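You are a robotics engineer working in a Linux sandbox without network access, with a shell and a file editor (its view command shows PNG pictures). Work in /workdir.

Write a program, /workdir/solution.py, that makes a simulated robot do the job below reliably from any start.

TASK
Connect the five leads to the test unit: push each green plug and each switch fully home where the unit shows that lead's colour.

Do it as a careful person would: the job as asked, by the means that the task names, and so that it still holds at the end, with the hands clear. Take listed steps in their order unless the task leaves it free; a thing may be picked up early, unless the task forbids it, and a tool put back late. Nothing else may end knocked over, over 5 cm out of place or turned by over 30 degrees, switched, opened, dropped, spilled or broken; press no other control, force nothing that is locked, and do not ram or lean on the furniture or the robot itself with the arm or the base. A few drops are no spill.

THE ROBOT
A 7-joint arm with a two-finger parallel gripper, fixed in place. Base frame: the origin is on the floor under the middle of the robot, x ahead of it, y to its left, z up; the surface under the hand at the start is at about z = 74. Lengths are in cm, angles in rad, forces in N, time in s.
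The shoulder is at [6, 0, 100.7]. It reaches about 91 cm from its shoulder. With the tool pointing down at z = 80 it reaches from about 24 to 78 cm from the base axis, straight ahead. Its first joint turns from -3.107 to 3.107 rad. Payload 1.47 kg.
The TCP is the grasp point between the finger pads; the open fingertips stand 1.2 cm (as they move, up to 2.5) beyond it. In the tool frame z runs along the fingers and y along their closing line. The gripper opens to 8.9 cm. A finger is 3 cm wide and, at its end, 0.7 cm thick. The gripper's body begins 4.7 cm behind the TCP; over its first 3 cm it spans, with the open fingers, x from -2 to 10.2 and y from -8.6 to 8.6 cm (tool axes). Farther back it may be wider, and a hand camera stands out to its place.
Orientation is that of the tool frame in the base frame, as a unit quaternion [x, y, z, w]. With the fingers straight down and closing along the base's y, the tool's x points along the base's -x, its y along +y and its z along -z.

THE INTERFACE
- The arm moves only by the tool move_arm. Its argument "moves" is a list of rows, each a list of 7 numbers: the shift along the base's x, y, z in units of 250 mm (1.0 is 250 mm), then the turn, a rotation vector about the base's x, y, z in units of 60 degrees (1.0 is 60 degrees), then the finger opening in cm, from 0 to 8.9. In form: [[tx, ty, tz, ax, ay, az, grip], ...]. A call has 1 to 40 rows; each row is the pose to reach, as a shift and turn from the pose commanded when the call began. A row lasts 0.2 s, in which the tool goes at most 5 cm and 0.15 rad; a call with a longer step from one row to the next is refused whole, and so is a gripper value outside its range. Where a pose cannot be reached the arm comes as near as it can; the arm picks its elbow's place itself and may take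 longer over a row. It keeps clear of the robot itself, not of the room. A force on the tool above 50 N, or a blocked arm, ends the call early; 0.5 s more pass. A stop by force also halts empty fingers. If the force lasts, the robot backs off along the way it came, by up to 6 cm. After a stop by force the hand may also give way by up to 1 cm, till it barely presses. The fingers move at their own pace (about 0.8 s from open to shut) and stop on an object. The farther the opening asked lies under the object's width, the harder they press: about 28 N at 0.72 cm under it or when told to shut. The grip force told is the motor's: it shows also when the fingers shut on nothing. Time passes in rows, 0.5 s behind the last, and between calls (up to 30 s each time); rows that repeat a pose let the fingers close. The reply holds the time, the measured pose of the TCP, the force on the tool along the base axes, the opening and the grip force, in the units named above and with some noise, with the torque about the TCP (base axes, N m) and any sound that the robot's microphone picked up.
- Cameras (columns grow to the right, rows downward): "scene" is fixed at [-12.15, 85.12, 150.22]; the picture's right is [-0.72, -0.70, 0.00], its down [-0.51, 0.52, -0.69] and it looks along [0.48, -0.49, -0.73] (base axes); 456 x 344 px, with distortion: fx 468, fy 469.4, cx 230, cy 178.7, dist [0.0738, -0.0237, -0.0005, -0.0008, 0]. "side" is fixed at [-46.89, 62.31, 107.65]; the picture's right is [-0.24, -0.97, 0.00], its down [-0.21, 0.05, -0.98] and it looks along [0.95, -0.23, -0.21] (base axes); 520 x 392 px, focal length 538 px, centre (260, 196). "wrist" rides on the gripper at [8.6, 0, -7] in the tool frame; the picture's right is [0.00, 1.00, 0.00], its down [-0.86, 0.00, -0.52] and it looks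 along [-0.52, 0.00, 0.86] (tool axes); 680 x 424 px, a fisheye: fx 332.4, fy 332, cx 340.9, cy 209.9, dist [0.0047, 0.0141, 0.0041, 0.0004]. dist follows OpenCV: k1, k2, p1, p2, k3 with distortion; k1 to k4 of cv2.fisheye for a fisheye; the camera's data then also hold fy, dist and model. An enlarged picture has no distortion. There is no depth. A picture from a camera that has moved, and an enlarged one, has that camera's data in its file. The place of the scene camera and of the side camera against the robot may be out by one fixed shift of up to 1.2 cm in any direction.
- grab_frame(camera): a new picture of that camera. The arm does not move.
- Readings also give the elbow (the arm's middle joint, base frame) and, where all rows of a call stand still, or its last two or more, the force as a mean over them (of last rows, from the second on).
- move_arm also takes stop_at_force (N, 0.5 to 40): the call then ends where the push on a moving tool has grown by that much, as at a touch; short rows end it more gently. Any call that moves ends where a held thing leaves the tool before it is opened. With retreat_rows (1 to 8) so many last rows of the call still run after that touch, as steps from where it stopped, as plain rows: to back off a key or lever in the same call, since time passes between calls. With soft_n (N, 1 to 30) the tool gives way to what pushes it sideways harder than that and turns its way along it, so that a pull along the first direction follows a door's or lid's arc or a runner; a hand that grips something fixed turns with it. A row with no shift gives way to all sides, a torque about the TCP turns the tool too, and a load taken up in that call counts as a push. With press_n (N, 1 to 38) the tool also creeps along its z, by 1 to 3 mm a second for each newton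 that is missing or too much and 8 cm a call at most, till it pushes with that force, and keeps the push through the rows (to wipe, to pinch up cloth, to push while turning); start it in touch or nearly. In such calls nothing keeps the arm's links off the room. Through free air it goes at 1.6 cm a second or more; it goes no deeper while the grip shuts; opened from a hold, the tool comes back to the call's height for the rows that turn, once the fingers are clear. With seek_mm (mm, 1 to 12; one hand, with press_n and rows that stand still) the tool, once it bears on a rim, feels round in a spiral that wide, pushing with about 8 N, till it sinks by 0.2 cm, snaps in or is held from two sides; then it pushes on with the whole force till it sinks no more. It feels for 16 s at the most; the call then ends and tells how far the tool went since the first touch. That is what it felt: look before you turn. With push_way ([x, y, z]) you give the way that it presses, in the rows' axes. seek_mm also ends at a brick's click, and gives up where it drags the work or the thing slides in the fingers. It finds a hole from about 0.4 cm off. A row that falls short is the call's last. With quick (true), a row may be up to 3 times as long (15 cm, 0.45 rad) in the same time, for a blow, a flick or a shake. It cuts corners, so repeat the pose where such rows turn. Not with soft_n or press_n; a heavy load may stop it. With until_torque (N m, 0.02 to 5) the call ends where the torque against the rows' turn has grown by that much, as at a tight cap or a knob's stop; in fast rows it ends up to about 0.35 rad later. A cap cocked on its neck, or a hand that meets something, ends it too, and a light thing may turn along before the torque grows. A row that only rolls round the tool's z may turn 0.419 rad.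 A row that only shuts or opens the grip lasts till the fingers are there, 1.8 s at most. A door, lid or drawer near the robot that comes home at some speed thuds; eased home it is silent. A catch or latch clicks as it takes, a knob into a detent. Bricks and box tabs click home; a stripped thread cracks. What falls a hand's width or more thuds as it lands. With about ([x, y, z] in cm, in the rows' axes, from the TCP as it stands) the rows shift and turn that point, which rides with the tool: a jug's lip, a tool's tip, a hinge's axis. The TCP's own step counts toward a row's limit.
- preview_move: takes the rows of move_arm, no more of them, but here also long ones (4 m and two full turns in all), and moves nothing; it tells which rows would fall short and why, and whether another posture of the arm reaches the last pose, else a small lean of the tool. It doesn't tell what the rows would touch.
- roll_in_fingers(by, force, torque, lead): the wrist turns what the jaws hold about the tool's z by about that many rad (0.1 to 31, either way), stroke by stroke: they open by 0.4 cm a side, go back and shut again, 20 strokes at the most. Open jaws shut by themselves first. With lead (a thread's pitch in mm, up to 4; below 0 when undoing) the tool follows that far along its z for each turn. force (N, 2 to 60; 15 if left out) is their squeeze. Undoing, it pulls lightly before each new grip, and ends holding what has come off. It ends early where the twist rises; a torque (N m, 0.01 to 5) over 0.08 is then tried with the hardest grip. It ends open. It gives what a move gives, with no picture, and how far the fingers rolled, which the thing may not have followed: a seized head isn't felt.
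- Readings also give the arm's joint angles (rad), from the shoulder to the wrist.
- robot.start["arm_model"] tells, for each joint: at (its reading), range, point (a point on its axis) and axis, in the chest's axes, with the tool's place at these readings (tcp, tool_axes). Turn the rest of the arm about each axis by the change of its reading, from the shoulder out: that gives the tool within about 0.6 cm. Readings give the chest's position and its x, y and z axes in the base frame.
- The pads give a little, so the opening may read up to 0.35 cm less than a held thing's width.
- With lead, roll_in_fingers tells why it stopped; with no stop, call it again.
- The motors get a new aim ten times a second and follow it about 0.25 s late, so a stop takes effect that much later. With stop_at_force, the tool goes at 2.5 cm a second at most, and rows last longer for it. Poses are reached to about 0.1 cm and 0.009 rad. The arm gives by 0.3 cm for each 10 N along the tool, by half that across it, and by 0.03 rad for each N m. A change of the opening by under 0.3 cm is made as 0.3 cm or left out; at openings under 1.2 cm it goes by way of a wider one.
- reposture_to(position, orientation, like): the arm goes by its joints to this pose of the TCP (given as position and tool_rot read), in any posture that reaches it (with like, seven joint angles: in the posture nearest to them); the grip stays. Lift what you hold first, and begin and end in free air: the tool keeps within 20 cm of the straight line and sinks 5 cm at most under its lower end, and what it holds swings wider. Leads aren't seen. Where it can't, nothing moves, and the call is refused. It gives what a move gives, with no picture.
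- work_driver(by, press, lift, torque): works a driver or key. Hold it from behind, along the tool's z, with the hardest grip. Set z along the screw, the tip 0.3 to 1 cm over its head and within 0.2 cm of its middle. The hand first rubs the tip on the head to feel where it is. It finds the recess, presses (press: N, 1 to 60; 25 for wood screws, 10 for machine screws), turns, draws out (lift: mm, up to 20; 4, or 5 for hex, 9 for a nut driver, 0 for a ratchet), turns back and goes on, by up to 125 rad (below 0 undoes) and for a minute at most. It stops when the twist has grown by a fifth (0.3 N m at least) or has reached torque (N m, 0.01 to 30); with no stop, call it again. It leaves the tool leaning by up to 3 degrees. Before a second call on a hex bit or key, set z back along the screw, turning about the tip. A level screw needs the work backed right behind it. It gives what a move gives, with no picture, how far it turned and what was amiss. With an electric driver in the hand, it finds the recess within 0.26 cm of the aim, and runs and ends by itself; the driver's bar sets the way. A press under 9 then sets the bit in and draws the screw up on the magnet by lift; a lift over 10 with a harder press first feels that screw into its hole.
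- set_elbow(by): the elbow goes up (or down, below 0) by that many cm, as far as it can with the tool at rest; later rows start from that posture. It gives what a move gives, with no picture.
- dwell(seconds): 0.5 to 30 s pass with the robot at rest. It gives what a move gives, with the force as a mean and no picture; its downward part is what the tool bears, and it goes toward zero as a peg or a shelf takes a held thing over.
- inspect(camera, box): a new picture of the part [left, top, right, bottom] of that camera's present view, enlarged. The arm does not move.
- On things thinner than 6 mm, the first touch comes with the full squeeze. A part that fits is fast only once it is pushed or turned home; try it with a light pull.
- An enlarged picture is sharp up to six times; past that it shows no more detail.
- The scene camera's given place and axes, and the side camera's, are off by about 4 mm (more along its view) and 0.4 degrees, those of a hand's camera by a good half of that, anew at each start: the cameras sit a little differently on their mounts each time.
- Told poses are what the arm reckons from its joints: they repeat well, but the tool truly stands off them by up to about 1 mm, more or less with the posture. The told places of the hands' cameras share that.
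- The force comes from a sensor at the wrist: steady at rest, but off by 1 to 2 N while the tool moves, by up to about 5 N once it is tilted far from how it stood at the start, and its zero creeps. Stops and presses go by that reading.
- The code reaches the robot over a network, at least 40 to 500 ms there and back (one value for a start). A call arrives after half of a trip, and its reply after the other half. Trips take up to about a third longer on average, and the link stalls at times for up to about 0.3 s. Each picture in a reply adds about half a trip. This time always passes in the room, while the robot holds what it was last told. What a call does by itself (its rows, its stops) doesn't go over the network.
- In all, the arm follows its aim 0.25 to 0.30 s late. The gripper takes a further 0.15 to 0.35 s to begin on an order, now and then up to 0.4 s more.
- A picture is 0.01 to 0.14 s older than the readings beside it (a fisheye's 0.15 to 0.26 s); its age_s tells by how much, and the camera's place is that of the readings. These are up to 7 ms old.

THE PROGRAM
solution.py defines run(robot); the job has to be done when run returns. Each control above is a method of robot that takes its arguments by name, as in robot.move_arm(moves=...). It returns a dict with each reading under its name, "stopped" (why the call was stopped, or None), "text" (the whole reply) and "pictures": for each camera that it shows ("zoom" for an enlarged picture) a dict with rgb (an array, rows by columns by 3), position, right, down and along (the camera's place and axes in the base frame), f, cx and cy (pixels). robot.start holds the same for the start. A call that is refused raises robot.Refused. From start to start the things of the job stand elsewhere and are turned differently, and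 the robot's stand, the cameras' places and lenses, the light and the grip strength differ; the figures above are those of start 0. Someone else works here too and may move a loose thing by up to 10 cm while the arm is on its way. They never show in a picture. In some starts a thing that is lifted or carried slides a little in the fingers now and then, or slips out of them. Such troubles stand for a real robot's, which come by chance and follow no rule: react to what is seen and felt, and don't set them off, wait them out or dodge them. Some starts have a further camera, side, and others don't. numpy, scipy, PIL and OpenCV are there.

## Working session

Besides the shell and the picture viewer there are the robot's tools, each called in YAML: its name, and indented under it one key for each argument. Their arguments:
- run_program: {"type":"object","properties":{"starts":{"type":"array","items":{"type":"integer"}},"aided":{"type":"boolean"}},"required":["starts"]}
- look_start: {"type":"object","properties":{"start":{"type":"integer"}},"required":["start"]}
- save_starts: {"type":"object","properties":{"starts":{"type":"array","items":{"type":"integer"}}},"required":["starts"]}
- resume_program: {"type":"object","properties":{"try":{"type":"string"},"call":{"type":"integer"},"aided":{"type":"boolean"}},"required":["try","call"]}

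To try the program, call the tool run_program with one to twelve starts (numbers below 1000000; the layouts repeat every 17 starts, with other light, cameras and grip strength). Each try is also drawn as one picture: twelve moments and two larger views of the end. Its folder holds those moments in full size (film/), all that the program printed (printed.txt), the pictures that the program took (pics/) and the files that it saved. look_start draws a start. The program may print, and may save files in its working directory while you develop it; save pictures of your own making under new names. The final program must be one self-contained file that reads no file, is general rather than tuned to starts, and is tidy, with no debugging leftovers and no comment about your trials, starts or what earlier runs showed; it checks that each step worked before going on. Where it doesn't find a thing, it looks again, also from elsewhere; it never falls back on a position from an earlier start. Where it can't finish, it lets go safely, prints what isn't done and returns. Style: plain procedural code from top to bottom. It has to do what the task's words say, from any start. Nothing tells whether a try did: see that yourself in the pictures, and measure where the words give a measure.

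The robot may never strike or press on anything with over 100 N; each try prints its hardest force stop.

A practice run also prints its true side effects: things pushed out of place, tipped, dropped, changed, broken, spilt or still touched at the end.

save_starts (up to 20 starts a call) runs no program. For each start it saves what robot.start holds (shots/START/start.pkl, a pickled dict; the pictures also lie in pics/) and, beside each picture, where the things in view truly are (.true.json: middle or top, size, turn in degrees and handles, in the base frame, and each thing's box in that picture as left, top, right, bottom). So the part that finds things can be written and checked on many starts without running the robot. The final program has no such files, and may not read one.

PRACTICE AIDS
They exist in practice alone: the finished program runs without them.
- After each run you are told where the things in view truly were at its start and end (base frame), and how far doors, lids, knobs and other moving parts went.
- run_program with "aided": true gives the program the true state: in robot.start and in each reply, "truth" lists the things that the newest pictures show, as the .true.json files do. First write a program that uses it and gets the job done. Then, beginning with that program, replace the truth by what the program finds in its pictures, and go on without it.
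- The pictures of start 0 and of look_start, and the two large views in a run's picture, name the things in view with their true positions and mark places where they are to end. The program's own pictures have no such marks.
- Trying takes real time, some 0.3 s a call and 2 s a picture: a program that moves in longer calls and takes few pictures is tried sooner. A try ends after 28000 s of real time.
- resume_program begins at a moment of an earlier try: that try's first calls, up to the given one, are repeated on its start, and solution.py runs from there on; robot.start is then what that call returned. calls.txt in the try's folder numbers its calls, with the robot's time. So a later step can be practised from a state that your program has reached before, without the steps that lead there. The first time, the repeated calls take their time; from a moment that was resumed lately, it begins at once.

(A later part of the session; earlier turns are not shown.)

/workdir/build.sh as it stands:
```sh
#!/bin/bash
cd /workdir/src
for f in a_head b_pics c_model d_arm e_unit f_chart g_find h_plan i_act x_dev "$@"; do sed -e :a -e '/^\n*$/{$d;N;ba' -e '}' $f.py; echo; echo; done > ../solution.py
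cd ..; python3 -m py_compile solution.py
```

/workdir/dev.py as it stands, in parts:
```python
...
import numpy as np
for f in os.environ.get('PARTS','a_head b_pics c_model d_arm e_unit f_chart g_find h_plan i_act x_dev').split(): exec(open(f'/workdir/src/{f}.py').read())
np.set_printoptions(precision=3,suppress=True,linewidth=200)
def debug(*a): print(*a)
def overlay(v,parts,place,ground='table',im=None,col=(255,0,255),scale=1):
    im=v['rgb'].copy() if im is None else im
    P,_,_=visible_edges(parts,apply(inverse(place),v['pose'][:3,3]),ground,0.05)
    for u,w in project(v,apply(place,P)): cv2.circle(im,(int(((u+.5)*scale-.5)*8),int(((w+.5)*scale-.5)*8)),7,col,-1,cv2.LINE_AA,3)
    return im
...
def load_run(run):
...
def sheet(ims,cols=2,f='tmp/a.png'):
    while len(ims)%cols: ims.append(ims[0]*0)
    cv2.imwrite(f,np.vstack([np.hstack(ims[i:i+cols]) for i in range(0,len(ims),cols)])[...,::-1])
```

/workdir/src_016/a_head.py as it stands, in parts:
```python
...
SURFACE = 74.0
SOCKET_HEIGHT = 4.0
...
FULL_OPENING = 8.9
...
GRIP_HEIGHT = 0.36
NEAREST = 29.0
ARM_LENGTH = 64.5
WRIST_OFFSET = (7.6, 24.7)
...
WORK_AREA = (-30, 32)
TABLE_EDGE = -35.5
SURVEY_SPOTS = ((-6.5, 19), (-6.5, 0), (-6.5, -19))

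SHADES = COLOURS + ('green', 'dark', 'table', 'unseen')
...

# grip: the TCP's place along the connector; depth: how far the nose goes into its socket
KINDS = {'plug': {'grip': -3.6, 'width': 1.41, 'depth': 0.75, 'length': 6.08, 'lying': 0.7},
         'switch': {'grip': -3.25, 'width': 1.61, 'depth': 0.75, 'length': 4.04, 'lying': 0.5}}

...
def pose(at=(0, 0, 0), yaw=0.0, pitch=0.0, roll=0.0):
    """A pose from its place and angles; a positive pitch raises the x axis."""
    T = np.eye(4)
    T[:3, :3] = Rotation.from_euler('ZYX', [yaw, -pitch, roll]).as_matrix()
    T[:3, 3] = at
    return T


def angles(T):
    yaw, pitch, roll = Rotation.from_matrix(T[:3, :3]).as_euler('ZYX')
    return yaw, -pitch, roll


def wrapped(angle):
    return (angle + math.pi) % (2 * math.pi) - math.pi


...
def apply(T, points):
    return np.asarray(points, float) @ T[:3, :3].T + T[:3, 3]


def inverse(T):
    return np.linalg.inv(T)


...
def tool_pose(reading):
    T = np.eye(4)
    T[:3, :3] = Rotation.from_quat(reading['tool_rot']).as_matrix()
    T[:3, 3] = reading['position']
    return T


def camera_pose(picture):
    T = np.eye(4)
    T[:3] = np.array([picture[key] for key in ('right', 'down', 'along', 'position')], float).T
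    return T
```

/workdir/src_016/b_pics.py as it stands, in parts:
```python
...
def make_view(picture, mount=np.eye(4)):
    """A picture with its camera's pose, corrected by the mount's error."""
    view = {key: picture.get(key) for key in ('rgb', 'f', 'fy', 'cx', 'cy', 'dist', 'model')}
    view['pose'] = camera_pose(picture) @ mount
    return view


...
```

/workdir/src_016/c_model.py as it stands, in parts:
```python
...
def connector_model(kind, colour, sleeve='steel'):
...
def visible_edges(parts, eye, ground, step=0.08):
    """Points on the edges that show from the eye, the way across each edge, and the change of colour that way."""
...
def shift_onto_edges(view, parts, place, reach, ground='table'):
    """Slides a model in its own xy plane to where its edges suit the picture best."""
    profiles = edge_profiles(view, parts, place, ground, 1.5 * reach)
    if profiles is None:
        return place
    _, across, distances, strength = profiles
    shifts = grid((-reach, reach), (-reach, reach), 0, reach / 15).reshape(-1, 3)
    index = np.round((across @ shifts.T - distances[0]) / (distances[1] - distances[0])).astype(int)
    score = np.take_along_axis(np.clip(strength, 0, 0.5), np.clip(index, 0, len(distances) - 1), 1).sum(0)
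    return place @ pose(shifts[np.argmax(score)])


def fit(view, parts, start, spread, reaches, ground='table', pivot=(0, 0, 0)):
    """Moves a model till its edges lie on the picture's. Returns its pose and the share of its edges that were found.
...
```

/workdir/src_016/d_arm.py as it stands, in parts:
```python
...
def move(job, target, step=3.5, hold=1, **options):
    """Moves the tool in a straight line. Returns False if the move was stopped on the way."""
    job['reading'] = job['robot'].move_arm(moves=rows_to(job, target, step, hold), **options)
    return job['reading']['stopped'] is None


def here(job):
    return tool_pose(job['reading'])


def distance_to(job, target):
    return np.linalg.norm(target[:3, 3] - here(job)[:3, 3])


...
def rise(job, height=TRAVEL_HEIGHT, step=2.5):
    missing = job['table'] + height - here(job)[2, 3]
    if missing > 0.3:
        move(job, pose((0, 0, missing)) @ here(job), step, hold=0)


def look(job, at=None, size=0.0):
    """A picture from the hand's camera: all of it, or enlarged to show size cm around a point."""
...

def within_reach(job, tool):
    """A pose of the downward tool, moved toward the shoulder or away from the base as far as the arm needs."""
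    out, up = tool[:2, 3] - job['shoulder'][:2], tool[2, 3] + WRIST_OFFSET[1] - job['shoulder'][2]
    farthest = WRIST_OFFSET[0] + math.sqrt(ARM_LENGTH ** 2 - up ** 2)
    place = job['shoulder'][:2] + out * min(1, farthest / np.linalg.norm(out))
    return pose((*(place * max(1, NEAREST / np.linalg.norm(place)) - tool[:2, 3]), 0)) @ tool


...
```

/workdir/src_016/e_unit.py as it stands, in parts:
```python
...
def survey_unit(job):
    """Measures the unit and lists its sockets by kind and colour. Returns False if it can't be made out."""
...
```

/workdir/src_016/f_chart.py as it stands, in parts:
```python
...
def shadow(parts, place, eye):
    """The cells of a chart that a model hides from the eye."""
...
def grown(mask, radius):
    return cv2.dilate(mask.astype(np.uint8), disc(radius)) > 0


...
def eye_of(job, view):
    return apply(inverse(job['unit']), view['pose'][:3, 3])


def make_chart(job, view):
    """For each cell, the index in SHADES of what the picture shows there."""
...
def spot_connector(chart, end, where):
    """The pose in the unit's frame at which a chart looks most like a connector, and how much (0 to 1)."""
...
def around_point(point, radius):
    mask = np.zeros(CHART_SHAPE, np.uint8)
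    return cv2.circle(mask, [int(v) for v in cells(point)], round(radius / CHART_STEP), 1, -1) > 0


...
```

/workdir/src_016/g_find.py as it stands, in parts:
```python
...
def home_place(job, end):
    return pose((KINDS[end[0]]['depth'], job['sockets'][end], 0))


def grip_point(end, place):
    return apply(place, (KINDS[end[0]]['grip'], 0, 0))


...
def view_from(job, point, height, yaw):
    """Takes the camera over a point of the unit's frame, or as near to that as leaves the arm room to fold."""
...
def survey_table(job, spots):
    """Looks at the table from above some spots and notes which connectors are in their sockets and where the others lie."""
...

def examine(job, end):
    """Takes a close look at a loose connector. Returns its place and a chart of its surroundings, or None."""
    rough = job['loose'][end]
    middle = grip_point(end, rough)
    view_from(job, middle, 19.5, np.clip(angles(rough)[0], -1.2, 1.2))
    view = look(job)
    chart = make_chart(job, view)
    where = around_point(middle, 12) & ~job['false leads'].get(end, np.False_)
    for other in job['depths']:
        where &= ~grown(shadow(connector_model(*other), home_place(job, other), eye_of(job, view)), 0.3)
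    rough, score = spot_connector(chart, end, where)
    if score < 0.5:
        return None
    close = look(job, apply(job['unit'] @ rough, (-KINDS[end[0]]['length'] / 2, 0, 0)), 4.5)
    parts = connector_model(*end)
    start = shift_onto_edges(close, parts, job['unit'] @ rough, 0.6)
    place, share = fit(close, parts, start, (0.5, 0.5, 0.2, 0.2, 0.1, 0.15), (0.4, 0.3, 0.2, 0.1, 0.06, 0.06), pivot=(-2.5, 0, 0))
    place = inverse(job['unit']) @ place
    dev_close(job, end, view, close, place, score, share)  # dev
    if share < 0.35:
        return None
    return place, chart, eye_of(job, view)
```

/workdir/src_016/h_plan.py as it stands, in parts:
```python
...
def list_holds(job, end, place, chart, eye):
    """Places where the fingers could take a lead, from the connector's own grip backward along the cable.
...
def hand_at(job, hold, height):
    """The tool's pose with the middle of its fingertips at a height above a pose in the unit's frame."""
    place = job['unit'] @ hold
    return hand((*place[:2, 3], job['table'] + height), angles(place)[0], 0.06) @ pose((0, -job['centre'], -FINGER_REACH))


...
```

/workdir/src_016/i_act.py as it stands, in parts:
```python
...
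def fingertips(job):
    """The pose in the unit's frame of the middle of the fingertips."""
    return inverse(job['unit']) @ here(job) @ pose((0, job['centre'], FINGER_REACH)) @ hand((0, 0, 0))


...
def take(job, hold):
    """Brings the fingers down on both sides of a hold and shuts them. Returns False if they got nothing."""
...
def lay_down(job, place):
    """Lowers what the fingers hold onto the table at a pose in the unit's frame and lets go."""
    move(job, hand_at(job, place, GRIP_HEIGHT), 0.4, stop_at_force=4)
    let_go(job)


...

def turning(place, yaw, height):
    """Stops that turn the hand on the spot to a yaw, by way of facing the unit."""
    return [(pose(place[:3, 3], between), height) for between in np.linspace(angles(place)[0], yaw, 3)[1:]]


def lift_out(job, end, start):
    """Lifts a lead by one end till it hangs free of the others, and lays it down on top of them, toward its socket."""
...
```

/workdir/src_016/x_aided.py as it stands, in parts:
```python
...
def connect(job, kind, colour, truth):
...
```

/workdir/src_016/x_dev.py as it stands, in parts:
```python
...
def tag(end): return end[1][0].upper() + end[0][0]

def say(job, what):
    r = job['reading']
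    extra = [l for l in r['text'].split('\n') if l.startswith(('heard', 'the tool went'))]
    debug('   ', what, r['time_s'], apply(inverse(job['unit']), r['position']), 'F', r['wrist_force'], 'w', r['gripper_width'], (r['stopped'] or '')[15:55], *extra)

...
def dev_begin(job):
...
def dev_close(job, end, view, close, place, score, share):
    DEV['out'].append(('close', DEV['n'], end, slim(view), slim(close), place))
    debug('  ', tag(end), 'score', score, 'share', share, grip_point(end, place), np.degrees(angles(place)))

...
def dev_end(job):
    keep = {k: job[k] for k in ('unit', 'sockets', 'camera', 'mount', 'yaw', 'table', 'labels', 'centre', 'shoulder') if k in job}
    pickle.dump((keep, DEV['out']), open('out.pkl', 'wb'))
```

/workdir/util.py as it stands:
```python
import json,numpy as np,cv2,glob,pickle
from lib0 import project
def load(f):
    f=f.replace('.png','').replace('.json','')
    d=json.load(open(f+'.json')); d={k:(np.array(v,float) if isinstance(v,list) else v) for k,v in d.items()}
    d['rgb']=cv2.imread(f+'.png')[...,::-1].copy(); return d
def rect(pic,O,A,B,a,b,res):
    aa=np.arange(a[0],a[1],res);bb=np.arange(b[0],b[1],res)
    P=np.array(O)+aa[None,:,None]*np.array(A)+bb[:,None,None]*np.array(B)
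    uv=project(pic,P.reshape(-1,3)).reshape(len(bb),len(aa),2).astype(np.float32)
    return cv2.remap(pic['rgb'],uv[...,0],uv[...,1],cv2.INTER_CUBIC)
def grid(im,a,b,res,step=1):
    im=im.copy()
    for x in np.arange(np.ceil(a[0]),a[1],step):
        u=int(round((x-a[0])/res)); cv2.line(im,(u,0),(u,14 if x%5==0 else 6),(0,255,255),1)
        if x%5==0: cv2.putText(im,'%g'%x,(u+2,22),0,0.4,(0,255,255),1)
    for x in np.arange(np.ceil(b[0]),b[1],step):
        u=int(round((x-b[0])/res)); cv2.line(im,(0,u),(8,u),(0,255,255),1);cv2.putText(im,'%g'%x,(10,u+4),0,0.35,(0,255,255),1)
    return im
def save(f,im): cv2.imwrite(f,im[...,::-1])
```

View /workdir/runs/016_start45/film.png

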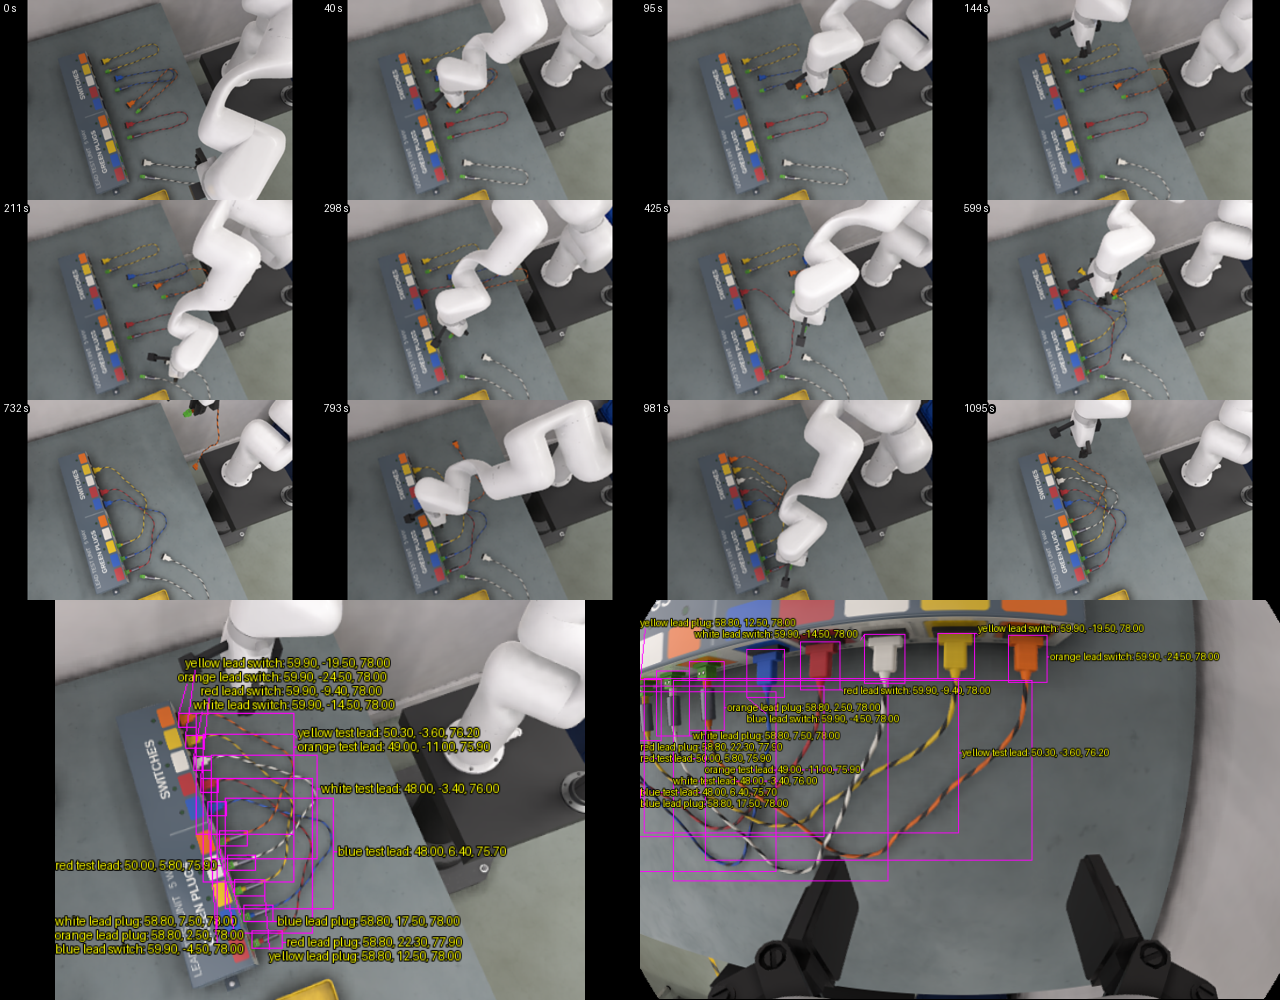

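```bash
cd /workdir && python3 - <<'E'
import re,glob,numpy as np
np.set_printoptions(precision=2,suppress=True,linewidth=200)
for f in sorted(glob.glob('runs/016*/log.txt')):
    txt=open(f).read().split('\n#')
    for b in txt:
        m=re.search(r'\n   (\w)s score \S+ share (\S+) \[(.*?)\] \[(.*?)\]\n    CONNECT.*\n    down \S+ \[(.*?)\](.*)\n(?:    grip.*w (\S+).*\n)?(?:    held \S+ \[(.*?)\] \[(.*?)\])?',b+'\n')
        if not m: continue
        p=np.array(m[3].split(),float); a=np.array(m[4].split(),float); t=np.array(m[5].split(),float); y=np.radians(a[0])
        d=t[:2]-p[:2]; rel=np.array([d@[np.cos(y),np.sin(y)],d@[-np.sin(y),np.cos(y)]])
        print(f[14:16],b[:2],m[1],p,a,'tool rel',rel,'z',t[2],'w',m[7],'held',m[8])
E
```

```text
34 5  O [-20.04 -25.18  -3.37] [-70.94  -3.43  -0.37] tool rel [-0.17  0.07] z -0.87 w 1.59 held -0.06 -0.   -0.13
34 9  R [-11.8    8.42  -3.52] [-5.61  0.58 -0.22] tool rel [-0.16  0.02] z -1.15 w 1.59 held -0.03 -0.06 -0.12
34 12 B [-11.81  -8.48  -3.32] [-58.38  -6.29  -0.12] tool rel [-0.17  0.06] z -1.11 w 1.59 held -0.06  0.01 -0.08
34 13 W [-20.23  21.91  -3.54] [-45.07   0.75  -0.1 ] tool rel [-0.21  0.03] z -1.14 w 1.59 held -0.03 -0.   -0.1 
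34 16 Y [-18.64 -16.23  -3.49] [-84.    -0.03   0.09] tool rel [-0.17 -0.05] z -1.15 w 1.59 held -0.03 -0.08 -0.1 
35 6  O [-14.2  -22.49  -3.45] [-50.96   0.28  -0.36] tool rel [-0.19  0.12] z -1.09 w 1.6 held -0.07 -0.04 -0.15
35 11 R [-11.42  -8.59  -3.35] [-66.3   -3.09   0.04] tool rel [-0.14  0.23] z -1.08 w 1.6 held -0.07  0.04 -0.14
35 14 B [-27.45  -9.29  -3.51] [-107.55    0.78    0.06] tool rel [-0.15  0.15] z -0.71 w 0.0 held None
35 15 B [-27.24  -9.25  -3.53] [-106.22    0.88    0.06] tool rel [-0.14  0.27] z -0.63 w None held None
35 17 B [-25.94  -5.36  -3.51] [-101.15    0.86   -0.02] tool rel [-0.2   0.13] z -1.13 w 1.6 held -0.09 -0.07 -0.12
35 18 W [-28.65  13.03  -3.52] [-42.98   1.2    0.17] tool rel [-0.15  0.19] z -1.07 w 1.6 held -0.06  0.04 -0.1 
35 21 Y [-19.01 -16.2   -3.43] [-84.39   0.21  -0.1 ] tool rel [-0.15  0.19] z -0.67 w 0.0 held None
35 22 Y [-18.86 -16.17  -3.46] [-82.53   0.47   0.04] tool rel [-0.17  0.15] z -1.14 w 1.6 held -0.07 -0.04 -0.14
38 5  O [-20.89 -24.18  -3.12] [-72.14  -9.18  -0.06] tool rel [-0.18 -0.07] z -1.0 w 1.6 held -0.03 -0.01 -0.04
38 9  W [-12.55 -10.62  -3.44] [-41.89  -0.77  -0.48] tool rel [-0.15  0.02] z -1.06 w 1.6 held -0.   -0.01 -0.09
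38 12 B [-24.92  -4.04  -3.46] [-91.24   0.18  -0.32] tool rel [-0.16 -0.  ] z -1.07 w 1.6 held  0.03 -0.04 -0.11
38 14 Y [-18.71 -15.65  -3.44] [-85.16  -0.14  -0.08] tool rel [-0.14 -0.08] z -1.07 w 1.6 held  0.04 -0.09 -0.09
41 7  R [-7.99  7.45 -3.45] [ 6.01  0.27 -0.03] tool rel [-0.16  0.02] z -1.07 w 1.6 held  0.02 -0.14 -0.15
41 10 B [-10.18 -12.95  -3.48] [-69.95   0.55   0.14] tool rel [-0.17  0.16] z -1.15 w 1.6 held  0.05 -0.06 -0.1 
41 12 Y [-14.56 -18.01  -3.45] [-66.08   0.1    0.24] tool rel [-0.12  0.12] z -1.14 w 1.6 held  0.02  0.08 -0.06
41 14 O [-20.16 -24.73  -3.44] [-84.86   0.01  -0.28] tool rel [-0.18  0.13] z -1.14 w 1.6 held  0.   -0.02 -0.09
41 15 W [-25.22  17.32  -3.5 ] [-22.09   1.18   0.38] tool rel [-0.22  0.16] z -1.1 w 1.6 held  0.05  0.05 -0.06
42 11 R [-24.88  -8.97  -3.4 ] [-94.94  -3.26   0.5 ] tool rel [-0.17 -0.03] z -1.14 w 1.59 held  0.15 -0.04 -0.12
42 13 B [-24.34 -14.35  -3.47] [-98.42  -0.87   0.28] tool rel [-0.09 -0.04] z -1.16 w 1.59 held  0.03 -0.02 -0.13
42 15 Y [-12.58 -17.13  -3.49] [-72.23   0.18   0.15] tool rel [-0.17  0.  ] z -1.19 w 1.59 held  0.01 -0.07 -0.26
42 17 O [-18.23 -25.82  -3.45] [-73.25  -0.02  -0.35] tool rel [-0.15 -0.02] z -1.14 w 1.59 held None
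42 18 O [-18.19 -25.77  -3.47] [-73.73   0.03  -0.2 ] tool rel [-0.2  -0.04] z -1.15 w 1.59 held None
42 20 O [-18.21 -21.65  -3.46] [-72.93   0.02  -0.35] tool rel [-0.15 -0.01] z -1.21 w 1.59 held None
42 21 O [-18.13 -21.68  -3.44] [-72.77   0.05  -0.27] tool rel [-0.16 -0.07] z -1.15 w 1.59 held None
42 23 O [-18.59 -17.65  -3.45] [-66.62   0.12  -0.01] tool rel [-0.12 -0.05] z -1.23 w 1.59 held None
42 24 W [-22.89  18.95  -3.52] [-26.46   0.79  -0.25] tool rel [-0.1 -0. ] z -1.16 w 1.59 held -0.   -0.04 -0.14
43 9  B [-18.42 -16.88  -3.33] [-92.48  -4.73   0.1 ] tool rel [-0.18 -0.04] z -1.05 w 1.6 held -0.03 -0.07 -0.04
43 10 R [-21.8    2.79  -3.45] [-84.1   -1.77   0.15] tool rel [-0.17 -0.11] z -1.15 w 1.6 held  0.04 -0.11 -0.08
43 14 Y [-13.89 -16.6   -3.45] [-75.33  -0.26   0.46] tool rel [-0.15 -0.02] z -1.1 w 1.6 held  0.05  0.03 -0.1 
43 16 O [-20.24 -24.37  -3.46] [-84.57  -0.38   0.49] tool rel [-0.14 -0.06] z -1.04 w 1.6 held  0.07 -0.08 -0.07
43 18 W [-15.91 -21.11  -3.5 ] [-76.49   0.47   0.31] tool rel [-0.13 -0.07] z -1.11 w 1.6 held  0.06 -0.04 -0.1 
44 9  R [-13.93  -7.36  -3.48] [-76.94   0.19  -0.04] tool rel [-0.17  0.11] z -1.09 w 1.61 held -0.01 -0.02 -0.16
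44 11 B [-22.2  -14.    -3.47] [-70.97  -0.22  -0.23] tool rel [-0.17  0.07] z -1.07 w 1.61 held  0.01 -0.08 -0.09
44 13 Y [-11.02 -16.08  -3.44] [-70.63  -0.11  -0.02] tool rel [-0.12  0.08] z -1.13 w 1.61 held  0.   -0.01 -0.16
44 17 W [-27.11 -17.06  -3.48] [-95.76   0.66  -0.47] tool rel [-0.14  0.12] z -1.19 w 1.61 held  0.03 -0.01 -0.1 
44 22 O [-17.79 -26.33  -3.45] [-56.44  -0.1   -0.26] tool rel [-0.18  0.11] z -1.18 w 1.61 held -0.05  0.03 -0.12
45 6  R [-7.6   6.57 -3.45] [-5.38  0.2  -0.21] tool rel [-0.15 -0.03] z -1.13 w 1.6 held  0.03  0.04 -0.09
45 9  B [-28.08 -11.18  -3.3 ] [-99.87  -4.27  -0.24] tool rel [-0.1  0. ] z -1.08 w 1.6 held -0.1  -0.02 -0.07
45 11 Y [-11.19 -14.85  -3.44] [-60.13  -0.06  -0.22] tool rel [-0.15 -0.02] z -1.06 w 1.6 held -0.04 -0.01 -0.06
45 14 O [-20.3  -24.42  -3.42] [-83.83  -0.19  -0.43] tool rel [-0.18 -0.03] z -1.05 w 1.6 held -0.09 -0.02 -0.1 
45 15 W [-16.3   24.35  -3.45] [-43.75   0.91  -0.28] tool rel [-0.18 -0.04] z -1.0 w 1.6 held -0.01 -0.07 -0.09
46 8  W [-20.38 -25.88  -3.2 ] [-85.87  -9.77   0.62] tool rel [-0.21 -0.17] z -1.1 w 2.44 held None
46 9  W [-20.18 -25.2   -3.18] [-97.81  -0.29   0.02] tool rel [-0.16 -0.09] z -1.15 w 1.58 held -0.09 -0.02 -0.19
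46 11 R [-17.99  -8.45  -3.41] [-86.43  -1.71  -0.46] tool rel [-0.13 -0.05] z -1.08 w 1.58 held  0.   -0.03 -0.14
46 13 B [-15.59  -9.68  -3.4 ] [-66.79  -1.74  -0.56] tool rel [-0.17 -0.01] z -1.13 w 1.58 held -0.01  0.05 -0.05
46 15 Y [-16.79 -17.39  -3.46] [-82.03   0.09  -0.39] tool rel [-0.17  0.01] z -1.2 w 1.58 held  0.03  0.07 -0.15
46 17 O [-20.19 -24.47  -3.45] [-84.81   0.04  -0.01] tool rel [-0.23 -0.06] z -1.04 w 1.58 held  0.03 -0.04 -0.1 
47 6  R [-22.47  -8.61  -3.23] [-97.12  -6.78  -0.1 ] tool rel [-0.16  0.11] z -1.07 w 1.6 held  0.   -0.04 -0.12
47 9  B [-14.57  -6.22  -3.52] [-58.47   0.77  -0.12] tool rel [-0.19  0.12] z -1.05 w 1.6 held -0.05 -0.05 -0.14
47 11 Y [-15.09 -15.78  -3.44] [-75.91  -0.06  -0.22] tool rel [-0.17  0.09] z -1.13 w 1.6 held -0.03 -0.07 -0.15
47 13 O [-20.29 -24.76  -3.43] [-85.42  -0.09  -0.13] tool rel [-0.11  0.15] z -0.71 w 0.0 held None
47 14 O [-20.06 -24.65  -3.43] [-85.62  -0.05  -0.21] tool rel [-0.15  0.21] z -1.17 w 1.6 held  0.01 -0.02 -0.13
47 16 W [-18.99 -21.02  -3.5 ] [-85.43   0.63  -0.11] tool rel [-0.16  0.26] z -1.15 w 1.6 held -0.04  0.06 -0.08
49 5  R [-25.56  -5.06  -3.06] [-96.83  -6.67   4.57] tool rel [-0.24  0.21] z -1.08 w 1.72 held None
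49 6  R [-25.7   -5.19  -3.06] [-102.53   -7.63    3.81] tool rel [-0.19  0.14] z -1.14 w 1.68 held -0.   -0.03  0.04
49 9  B [-23.94 -11.46  -3.33] [-75.99  -4.14  -0.53] tool rel [-0.13  0.11] z -1.17 w 2.42 held None
49 10 B [-23.87 -11.34  -3.35] [-75.33  -4.88  -0.42] tool rel [-0.18  0.13] z -1.08 w 1.6 held -0.04 -0.02 -0.08
49 14 Y [-17.44 -16.43  -3.48] [-63.51  -0.18   0.01] tool rel [-0.18  0.21] z -1.13 w 1.6 held -0.03 -0.06 -0.16
49 16 O [-21.22 -23.7   -3.47] [-86.22  -0.47  -0.03] tool rel [-0.17  0.11] z -1.15 w 1.6 held -0.05 -0.01 -0.15
49 18 W [-18.76 -21.11  -3.54] [-81.14   0.33   0.04] tool rel [-0.1   0.23] z -0.7 w 0.0 held None
49 19 W [-18.61 -21.03  -3.5 ] [-80.75   0.42  -0.15] tool rel [-0.19  0.23] z -1.26 w 1.6 held -0.05  0.07 -0.17
50 9  W [-22.03 -22.05  -3.36] [-69.28  -3.58  -0.06] tool rel [-0.08  0.27] z -1.14 w 1.6 held -0.08  0.07 -0.12
50 13 B [-28.28 -10.21  -3.5 ] [-102.04    0.3    -0.09] tool rel [-0.12  0.2 ] z -0.76 w 0.0 held None
50 14 B [-28.07 -10.16  -3.46] [-102.46    0.29   -0.12] tool rel [-0.19  0.24] z -0.73 w 0.0 held None
50 15 R [-13.94 -10.16  -3.32] [-79.17  -4.41  -0.22] tool rel [-0.12  0.26] z -1.07 w 2.4 held None
50 17 R [-13.88  -9.71  -3.36] [-81.15  -2.92   0.14] tool rel [-0.11  0.27] z -1.1 w 1.6 held -0.2  -0.01 -0.1 
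50 18 B [-26.65  -4.33  -3.49] [-97.56   0.34  -0.08] tool rel [-0.1  0.3] z -0.67 w 0.0 held None
50 19 B [-26.49  -4.38  -3.47] [-97.49   0.54  -0.11] tool rel [-0.18  0.22] z -1.08 w 1.6 held -0.13 -0.11 -0.17
50 21 Y [-19.22 -15.53  -3.46] [-85.48  -0.02  -0.07] tool rel [-0.17  0.26] z -1.2 w 1.6 held -0.18 -0.01 -0.13
50 23 O [-21.2  -23.89  -3.44] [-89.38  -0.12  -0.23] tool rel [-0.16  0.25] z -1.21 w 1.6 held -0.07  0.03 -0.14
```

```bash
cd /workdir && cat > t_fk.py <<'E'
exec(open('dev.py').read())
m=pickle.load(open('shots/0/start.pkl','rb'))['arm_model']
def fk(q):
    T=np.eye(4)
    for a,p,ax,v in zip(m['at'],m['point'],m['axis'],q):
        R=Rotation.from_rotvec(np.array(ax)/np.linalg.norm(ax)*(v-a)).as_matrix(); M=np.eye(4); M[:3,:3]=R; M[:3,3]=p-R@p; T=T@M
    return apply(T,m['tcp'])
for a,b in (([0.87,0.68,-0.57,1.43,0.43,1.09,-0.56],[0.45,0.61,0.01,1.45,0.02,1.03,-0.33]),
            ([0.79,-0.4,-1.,1.3,-0.32,2.08,-2.32],[-0.02,-0.17,-0.54,1.32,-0.06,2.02,-2.58]),
            ([1.38,-0.88,-0.49,1.74,-0.38,2.14,-1.18],[0.1,-0.6,0,1.77,0,2.0,-1.9]),
            ([0.49,-0.48,-0.93,2.61,-0.47,0.6,-0.07],[-0.19,-0.31,-0.23,2.62,0.09,0.55,-0.48]),
            ([1.43,-0.42,-1.76,2.17,-0.52,0.89,-0.04],[-0.36,0.1,-0.06,2.19,0.04,0.81,-0.45])):
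    P=np.array([fk(np.array(a)*(1-t)+np.array(b)*t) for t in np.linspace(0,1,5)]); print(P-P[0])
E
python3 t_fk.py
```

```text
[[ 0.     0.     0.   ]
 [-0.224 -0.433 -1.087]
 [-0.336 -0.585 -1.541]
 [-0.295 -0.511 -1.375]
 [-0.084 -0.267 -0.602]]
[[ 0.     0.     0.   ]
 [-0.712  0.547  1.024]
 [-0.806  0.899  1.328]
 [-0.433  0.847  0.946]
 [ 0.201  0.26  -0.052]]
[[ 0.     0.     0.   ]
 [-2.008 -0.538  1.351]
 [-2.707 -0.128  1.723]
 [-1.905  0.352  1.189]
 [ 0.157  0.103 -0.125]]
[[ 0.     0.     0.   ]
 [ 0.042 -0.245  1.106]
 [ 0.079 -0.326  1.49 ]
 [ 0.113 -0.297  1.206]
 [ 0.128 -0.191  0.346]]
[[ 0.     0.     0.   ]
 [ 0.356 -1.473  7.369]
 [ 0.301 -1.583  9.194]
 [ 0.164 -1.241  5.782]
 [-0.473 -0.343 -0.347]]
```

```bash
cd /workdir && python3 - <<'E'
import re
def sub(f,a,b):
    s=open(f'src/{f}.py').read(); assert s.count(a)==1,(f,a,s.count(a)); open(f'src/{f}.py','w').write(s.replace(a,b))
sub('a_head',"TABLE_EDGE = -35.5\n","TABLE_EDGE = -35.5\nWALL = -44.0\n")
sub('a_head',"'switch': {'grip': -3.25,","'switch': {'grip': -3.45,")
sub('a_head',"\n# grip: the TCP's","# Pitches and rolls in which a connector may come to rest\nTILTS = ((0, 0), (0, 1.57), (0, -1.57), (0, 3.14), (-0.35, 0), (-0.7, 0), (-1.05, 0), (0.35, 0), (0, 0.8), (0, -0.8),\n         (-0.6, 0.6), (-0.6, -0.6))\n\n# grip: the TCP's")
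sub('c_model',"""    \"\"\"Slides a model in its own xy plane to where its edges suit the picture best.\"\"\"""","""    \"\"\"Slides a model on the level to where its edges suit the picture best.\"\"\"""")
sub('c_model',"reach / 15).reshape(-1, 3)\n","reach / 15).reshape(-1, 3) @ place[:3, :3]\n")
s=open('src/d_arm.py').read()
i=s.index('def within_reach')
s=s[:i]+'''def room_from_wall(job, tool):
    """How far the hand and its camera are from the wall on the right."""
    tool = inverse(job['unit']) @ tool
    return tool[1, 3] - WALL - 9.5 + 2.5 * min(tool[1, 0], 0)


def within_reach(job, tool):
    """A pose of the downward tool, moved off the wall, toward the shoulder or away from the base as far as needed."""
    tool = pose(job['unit'][:3, 1] * max(-room_from_wall(job, tool), 0)) @ tool
    out, up = tool[:2, 3] - job['shoulder'][:2], tool[2, 3] + WRIST_OFFSET[1] - job['shoulder'][2]
    farthest = WRIST_OFFSET[0] + math.sqrt(ARM_LENGTH ** 2 - up ** 2)
    place = job['shoulder'][:2] + out * min(1, farthest / np.linalg.norm(out))
    return pose((*(place * max(1, NEAREST / np.linalg.norm(place)) - tool[:2, 3]), 0)) @ tool


def straighten(job):
    """Brings the elbow back between shoulder and wrist, clear of the wall and of the joints' limits. Needs free air."""
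    tool, joints = here(job), job['reading']['joint angles']
    x, y, _ = apply(tool, (0, 0, -WRIST_OFFSET[1])) - job['shoulder']
    azimuth = math.atan2(y, x)
    if max(abs(joints[0] - azimuth), abs(joints[2])) < 0.45:
        return
    like = [azimuth, joints[1], 0.0, joints[3], 0.0, joints[5], wrapped(azimuth - math.atan2(tool[1, 0], tool[0, 0]))]
    try:
        job['reading'] = job['robot'].reposture_to(position=job['reading']['position'], orientation=job['reading']['tool_rot'], like=like)
    except job['robot'].Refused:
        job['reading'] = job['robot'].set_elbow(by=10)
    debug('    straighten', np.array(joints), np.array(job['reading']['joint angles']), distance_to(job, tool))


def go_over(job, target):
    """Takes the hand to a pose high over the table, turning it the way that leaves the wrist room."""
    roll = job['reading']['joint angles'][6]
    if abs(roll) > 1.0 and abs(roll + angles(inverse(here(job)) @ target)[0]) > 2.8:
        move(job, here(job) @ pose(yaw=-roll), hold=0)
    for _ in range(2):
        move(job, target, hold=2)
        straighten(job)
        if distance_to(job, target) < 1:
            break
'''
open('src/d_arm.py','w').write(s)

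s=open('src/g_find.py').read()
i=s.index('def examine')
s=s[:i]+'''def resting(end, rough, pitch, roll):
    """A rough place, tipped and rolled, with the connector's lowest corner on the table."""
    place = rough @ pose((-1.5, 0, 0), pitch=pitch, roll=roll) @ pose((1.5, 0, 0))
    lowest = min(apply(place, part['corners'])[:, 2].min() for part in connector_model(*end)[:-1])
    return pose((0, 0, -SOCKET_HEIGHT - lowest)) @ place


def measure_loose(job, view, end, rough):
    """The place of a loose connector in an enlarged picture, and the share of its edges that were found there."""
    parts = connector_model(*end)
    best, found = -np.inf, None
    for pitch, roll in TILTS:
        start = shift_onto_edges(view, parts, job['unit'] @ resting(end, rough, pitch, roll), 0.6 if pitch == 0 else 1.0)
        loose = 1 if pitch == 0 else 2
        place, share = fit(view, parts, start, (0.5, 0.5, 0.2 * loose, 0.2 * loose, 0.1 * loose, 0.15 * loose),
                           (0.4, 0.3, 0.2, 0.1, 0.06, 0.06), pivot=(-2.5, 0, 0))
        edges = len(visible_edges(parts, apply(inverse(place), view['pose'][:3, 3]), 'table')[0])
        score = share + 0.15 * math.log(max(edges, 1))
        if score > best:
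            best, found = score, (inverse(job['unit']) @ place, share)
        if (pitch, roll) == (0, 0) and share > 0.93:
            break
    return found


def examine(job, end):
    """Takes a close look at a loose connector. Returns its place and a chart of its surroundings, or None."""
    rough = job['loose'][end]
    middle = grip_point(end, rough)
    view_from(job, middle, 19.5, np.clip(angles(rough)[0], -1.9, 1.9))
    view = look(job)
    chart = make_chart(job, view)
    where = around_point(middle, 12) & ~job['false leads'].get(end, np.False_)
    for other in job['depths']:
        where &= ~grown(shadow(connector_model(*other), home_place(job, other), eye_of(job, view)), 0.3)
    rough, score = spot_connector(chart, end, where)
    if score < 0.5:
        return None
    close = look(job, apply(job['unit'] @ rough, (-KINDS[end[0]]['length'] / 2, 0, 0)), 4.5)
    place, share = measure_loose(job, close, end, rough)
    dev_close(job, end, view, close, place, score, share)  # dev
    if share < 0.35:
        return None
    return place, chart, eye_of(job, view)
'''
open('src/g_find.py','w').write(s)
E
cat > t_t.py <<'E'
exec(open('dev.py').read())
ims=[]
for run in sys.argv[1:]:
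    job,out=load_run(run)
    for o in out:
        if o[0]!='close': continue
        _,n,end,view,close,place=o
        rough=pose((*place[:2,3],KINDS[end[0]]['lying']-4),angles(place)[0])
        _,sh=fit(close,connector_model(*end),job['unit']@place,(.01,)*6,(0.06,))
        if sh>0.9: continue
        r2,sc=spot_connector(make_chart(job,view),end,around_point(grip_point(end,place),4))
        t=time.time(); P,share=measure_loose(job,close,end,r2)
        print(run[-2:],n,tag(end),'old %.2f new %.2f'%(sh,share),grip_point(end,P),np.degrees(angles(P)).round(0),'%.1fs'%(time.time()-t))
        im=cv2.resize(overlay(close,connector_model(*end),job['unit']@P),(360,360)); cv2.putText(im,'%s %d %.2f'%(run[-2:],n,share),(4,20),0,0.6,(255,255,0),2); ims.append(im)
sheet(ims,5)
E
python3 t_t.py runs/016_start*
```

```text
38 17 Rs old 0.24 new 0.99 [-7.871 26.565 -1.559] [101. -36. -18.] 0.7s
42 5 Op old 0.83 new 0.86 [-27.338   1.819  -3.365] [ 4.  0. -0.] 1.4s
44 15 Op old 0.54 new 0.97 [-22.512   5.188  -3.279] [-10.   0.  96.] 1.4s
44 18 Op old 0.49 new 0.97 [-26.25    5.758  -3.253] [  8.  -0. 100.] 1.5s
44 19 Op old 0.53 new 0.95 [-21.882   3.509  -3.263] [ 3.  1. 99.] 1.5s
44 20 Op old 0.53 new 0.97 [-21.961   3.527  -3.232] [ 1.  0. 98.] 1.5s
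44 21 Op old 0.49 new 0.93 [-21.911   3.503  -3.294] [ 1. -0. 99.] 1.5s
46 8 Ws old 0.78 new 0.96 [-20.385 -25.787  -2.374] [-86. -22.   0.] 0.8s
50 11 Rs old 0.25 new 0.85 [-14.967 -11.316  -2.717] [-75.  -1.  68.] 0.8s
```

View /workdir/tmp/a.png

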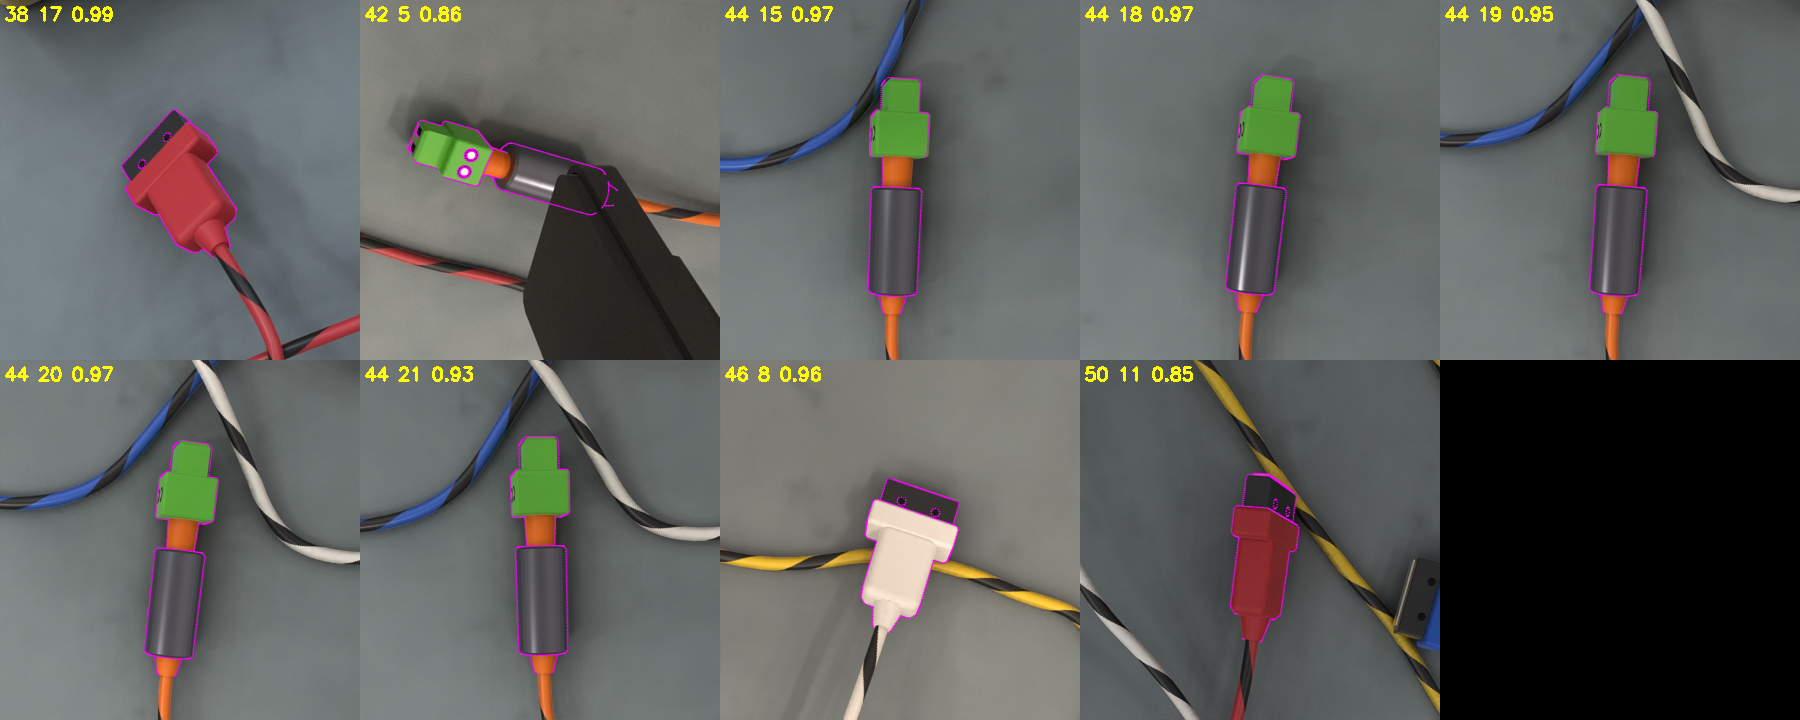

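```bash
cd /workdir && python3 - <<'E'
def sub(f,a,b):
    s=open(f'src/{f}.py').read(); assert s.count(a)==1,(f,a,s.count(a)); open(f'src/{f}.py','w').write(s.replace(a,b))
sub('g_find',"""    place, share = measure_loose(job, close, end, rough)
    dev_close(job, end, view, close, place, score, share)  # dev
""","""    place, share = measure_loose(job, close, end, rough)
    dev_close(job, end, view, close, place, score, share)  # dev
    if share < 0.6 or abs(angles(place)[2]) > MOST_ROLL:
        aside = math.copysign(9, -rough[1, 3] * rough[1, 1])
        view_from(job, apply(rough, (-3, aside, 0)), 19.5, np.clip(angles(rough)[0], -1.9, 1.9))
        close = look(job, apply(job['unit'] @ rough, (-KINDS[end[0]]['length'] / 2, 0, 0)), 4.5)
        again = measure_loose(job, close, end, rough)
        dev_close(job, end, view, close, again[0], score, again[1])  # dev
        if again[1] > min(share, 0.75):
            place, share = again
""")
sub('a_head',"NEAREST = 29.0\n","MOST_PITCH = 0.3\nMOST_ROLL = 0.4\nNEAREST = 29.0\n")
sub('i_act',"def turning(","""def roll_over(job, place, turn):
    \"\"\"Rolls a connector about its length like a pencil, with the shut fingertips on top of it.\"\"\"
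    top = pose(apply(place, (-4.4, 0, 0)), angles(place)[0])
    start, finish = (top @ pose((0, 0.7 * turn * share, 0)) for share in (0.35, -1.65))
    job['opening'] = 0.0
    move(job, hand_at(job, start, 8))
    move(job, hand_at(job, start, 4))
    if not move(job, hand_at(job, start, 1.0), 0.1, stop_at_force=2):
        say(job, 'on top')  # dev
        move(job, hand_at(job, finish, fingertips(job)[2, 3] + SOCKET_HEIGHT), 0.1, press_n=4)
        say(job, 'rolled')  # dev
    rise(job)


def turning(""")
E
cat > src/x_roll.py <<'E'
def run(robot):
    start = robot.start
    wrist = start['pictures']['wrist']
    job = {'robot': robot, 'reading': start, 'opening': FULL_OPENING, 'table': SURFACE, 'lens': make_view(wrist),
           'camera': inverse(tool_pose(start)) @ camera_pose(wrist), 'mount': np.eye(4), 'centre': 0.0,
           'shoulder': np.add(start['chest position'], start['arm_model']['point'][0]),
           'snapped': set(), 'hooked': set(), 'false leads': {}, 'failed holds': collections.defaultdict(list),
           'tries': collections.Counter(), 'shifts': collections.Counter(), 'snags': collections.Counter()}
    dev_begin(job)
    survey_unit(job); survey_table(job, SURVEY_SPOTS)
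    p, s = ('plug', 'red'), ('switch', 'red')
    def see(end):
        place, chart, eye = examine(job, end); job['loose'][end] = place
        return place, list_holds(job, end, place, chart, eye)
    for k in range(2):
        place, holds = see(p); roll_over(job, place, -1.57)
    place, holds = see(p)
    take(job, holds[0]); lift_out(job, p, holds[0]['pose']); lay_down(job, fingertips(job))
    survey_table(job, SURVEY_SPOTS)
    place, holds = see(s)
    if abs(angles(place)[2]) > 2.5: place = place @ pose(roll=math.pi)
    debug('snapped', connect(job, s, place, holds[0]))
    survey_table(job, SURVEY_SPOTS)
    for k in range(4):
        place, holds = see(p); roll = angles(place)[2]
        if abs(roll) < MOST_ROLL: break
        roll_over(job, place, 1.57 if abs(roll) > 2.5 else -np.clip(roll, -1.57, 1.57))
    debug('snapped', connect(job, p, place, holds[0]))
    survey_table(job, SURVEY_SPOTS)
    dev_end(job)
E
./build.sh x_roll
```

```text
(no output)
```

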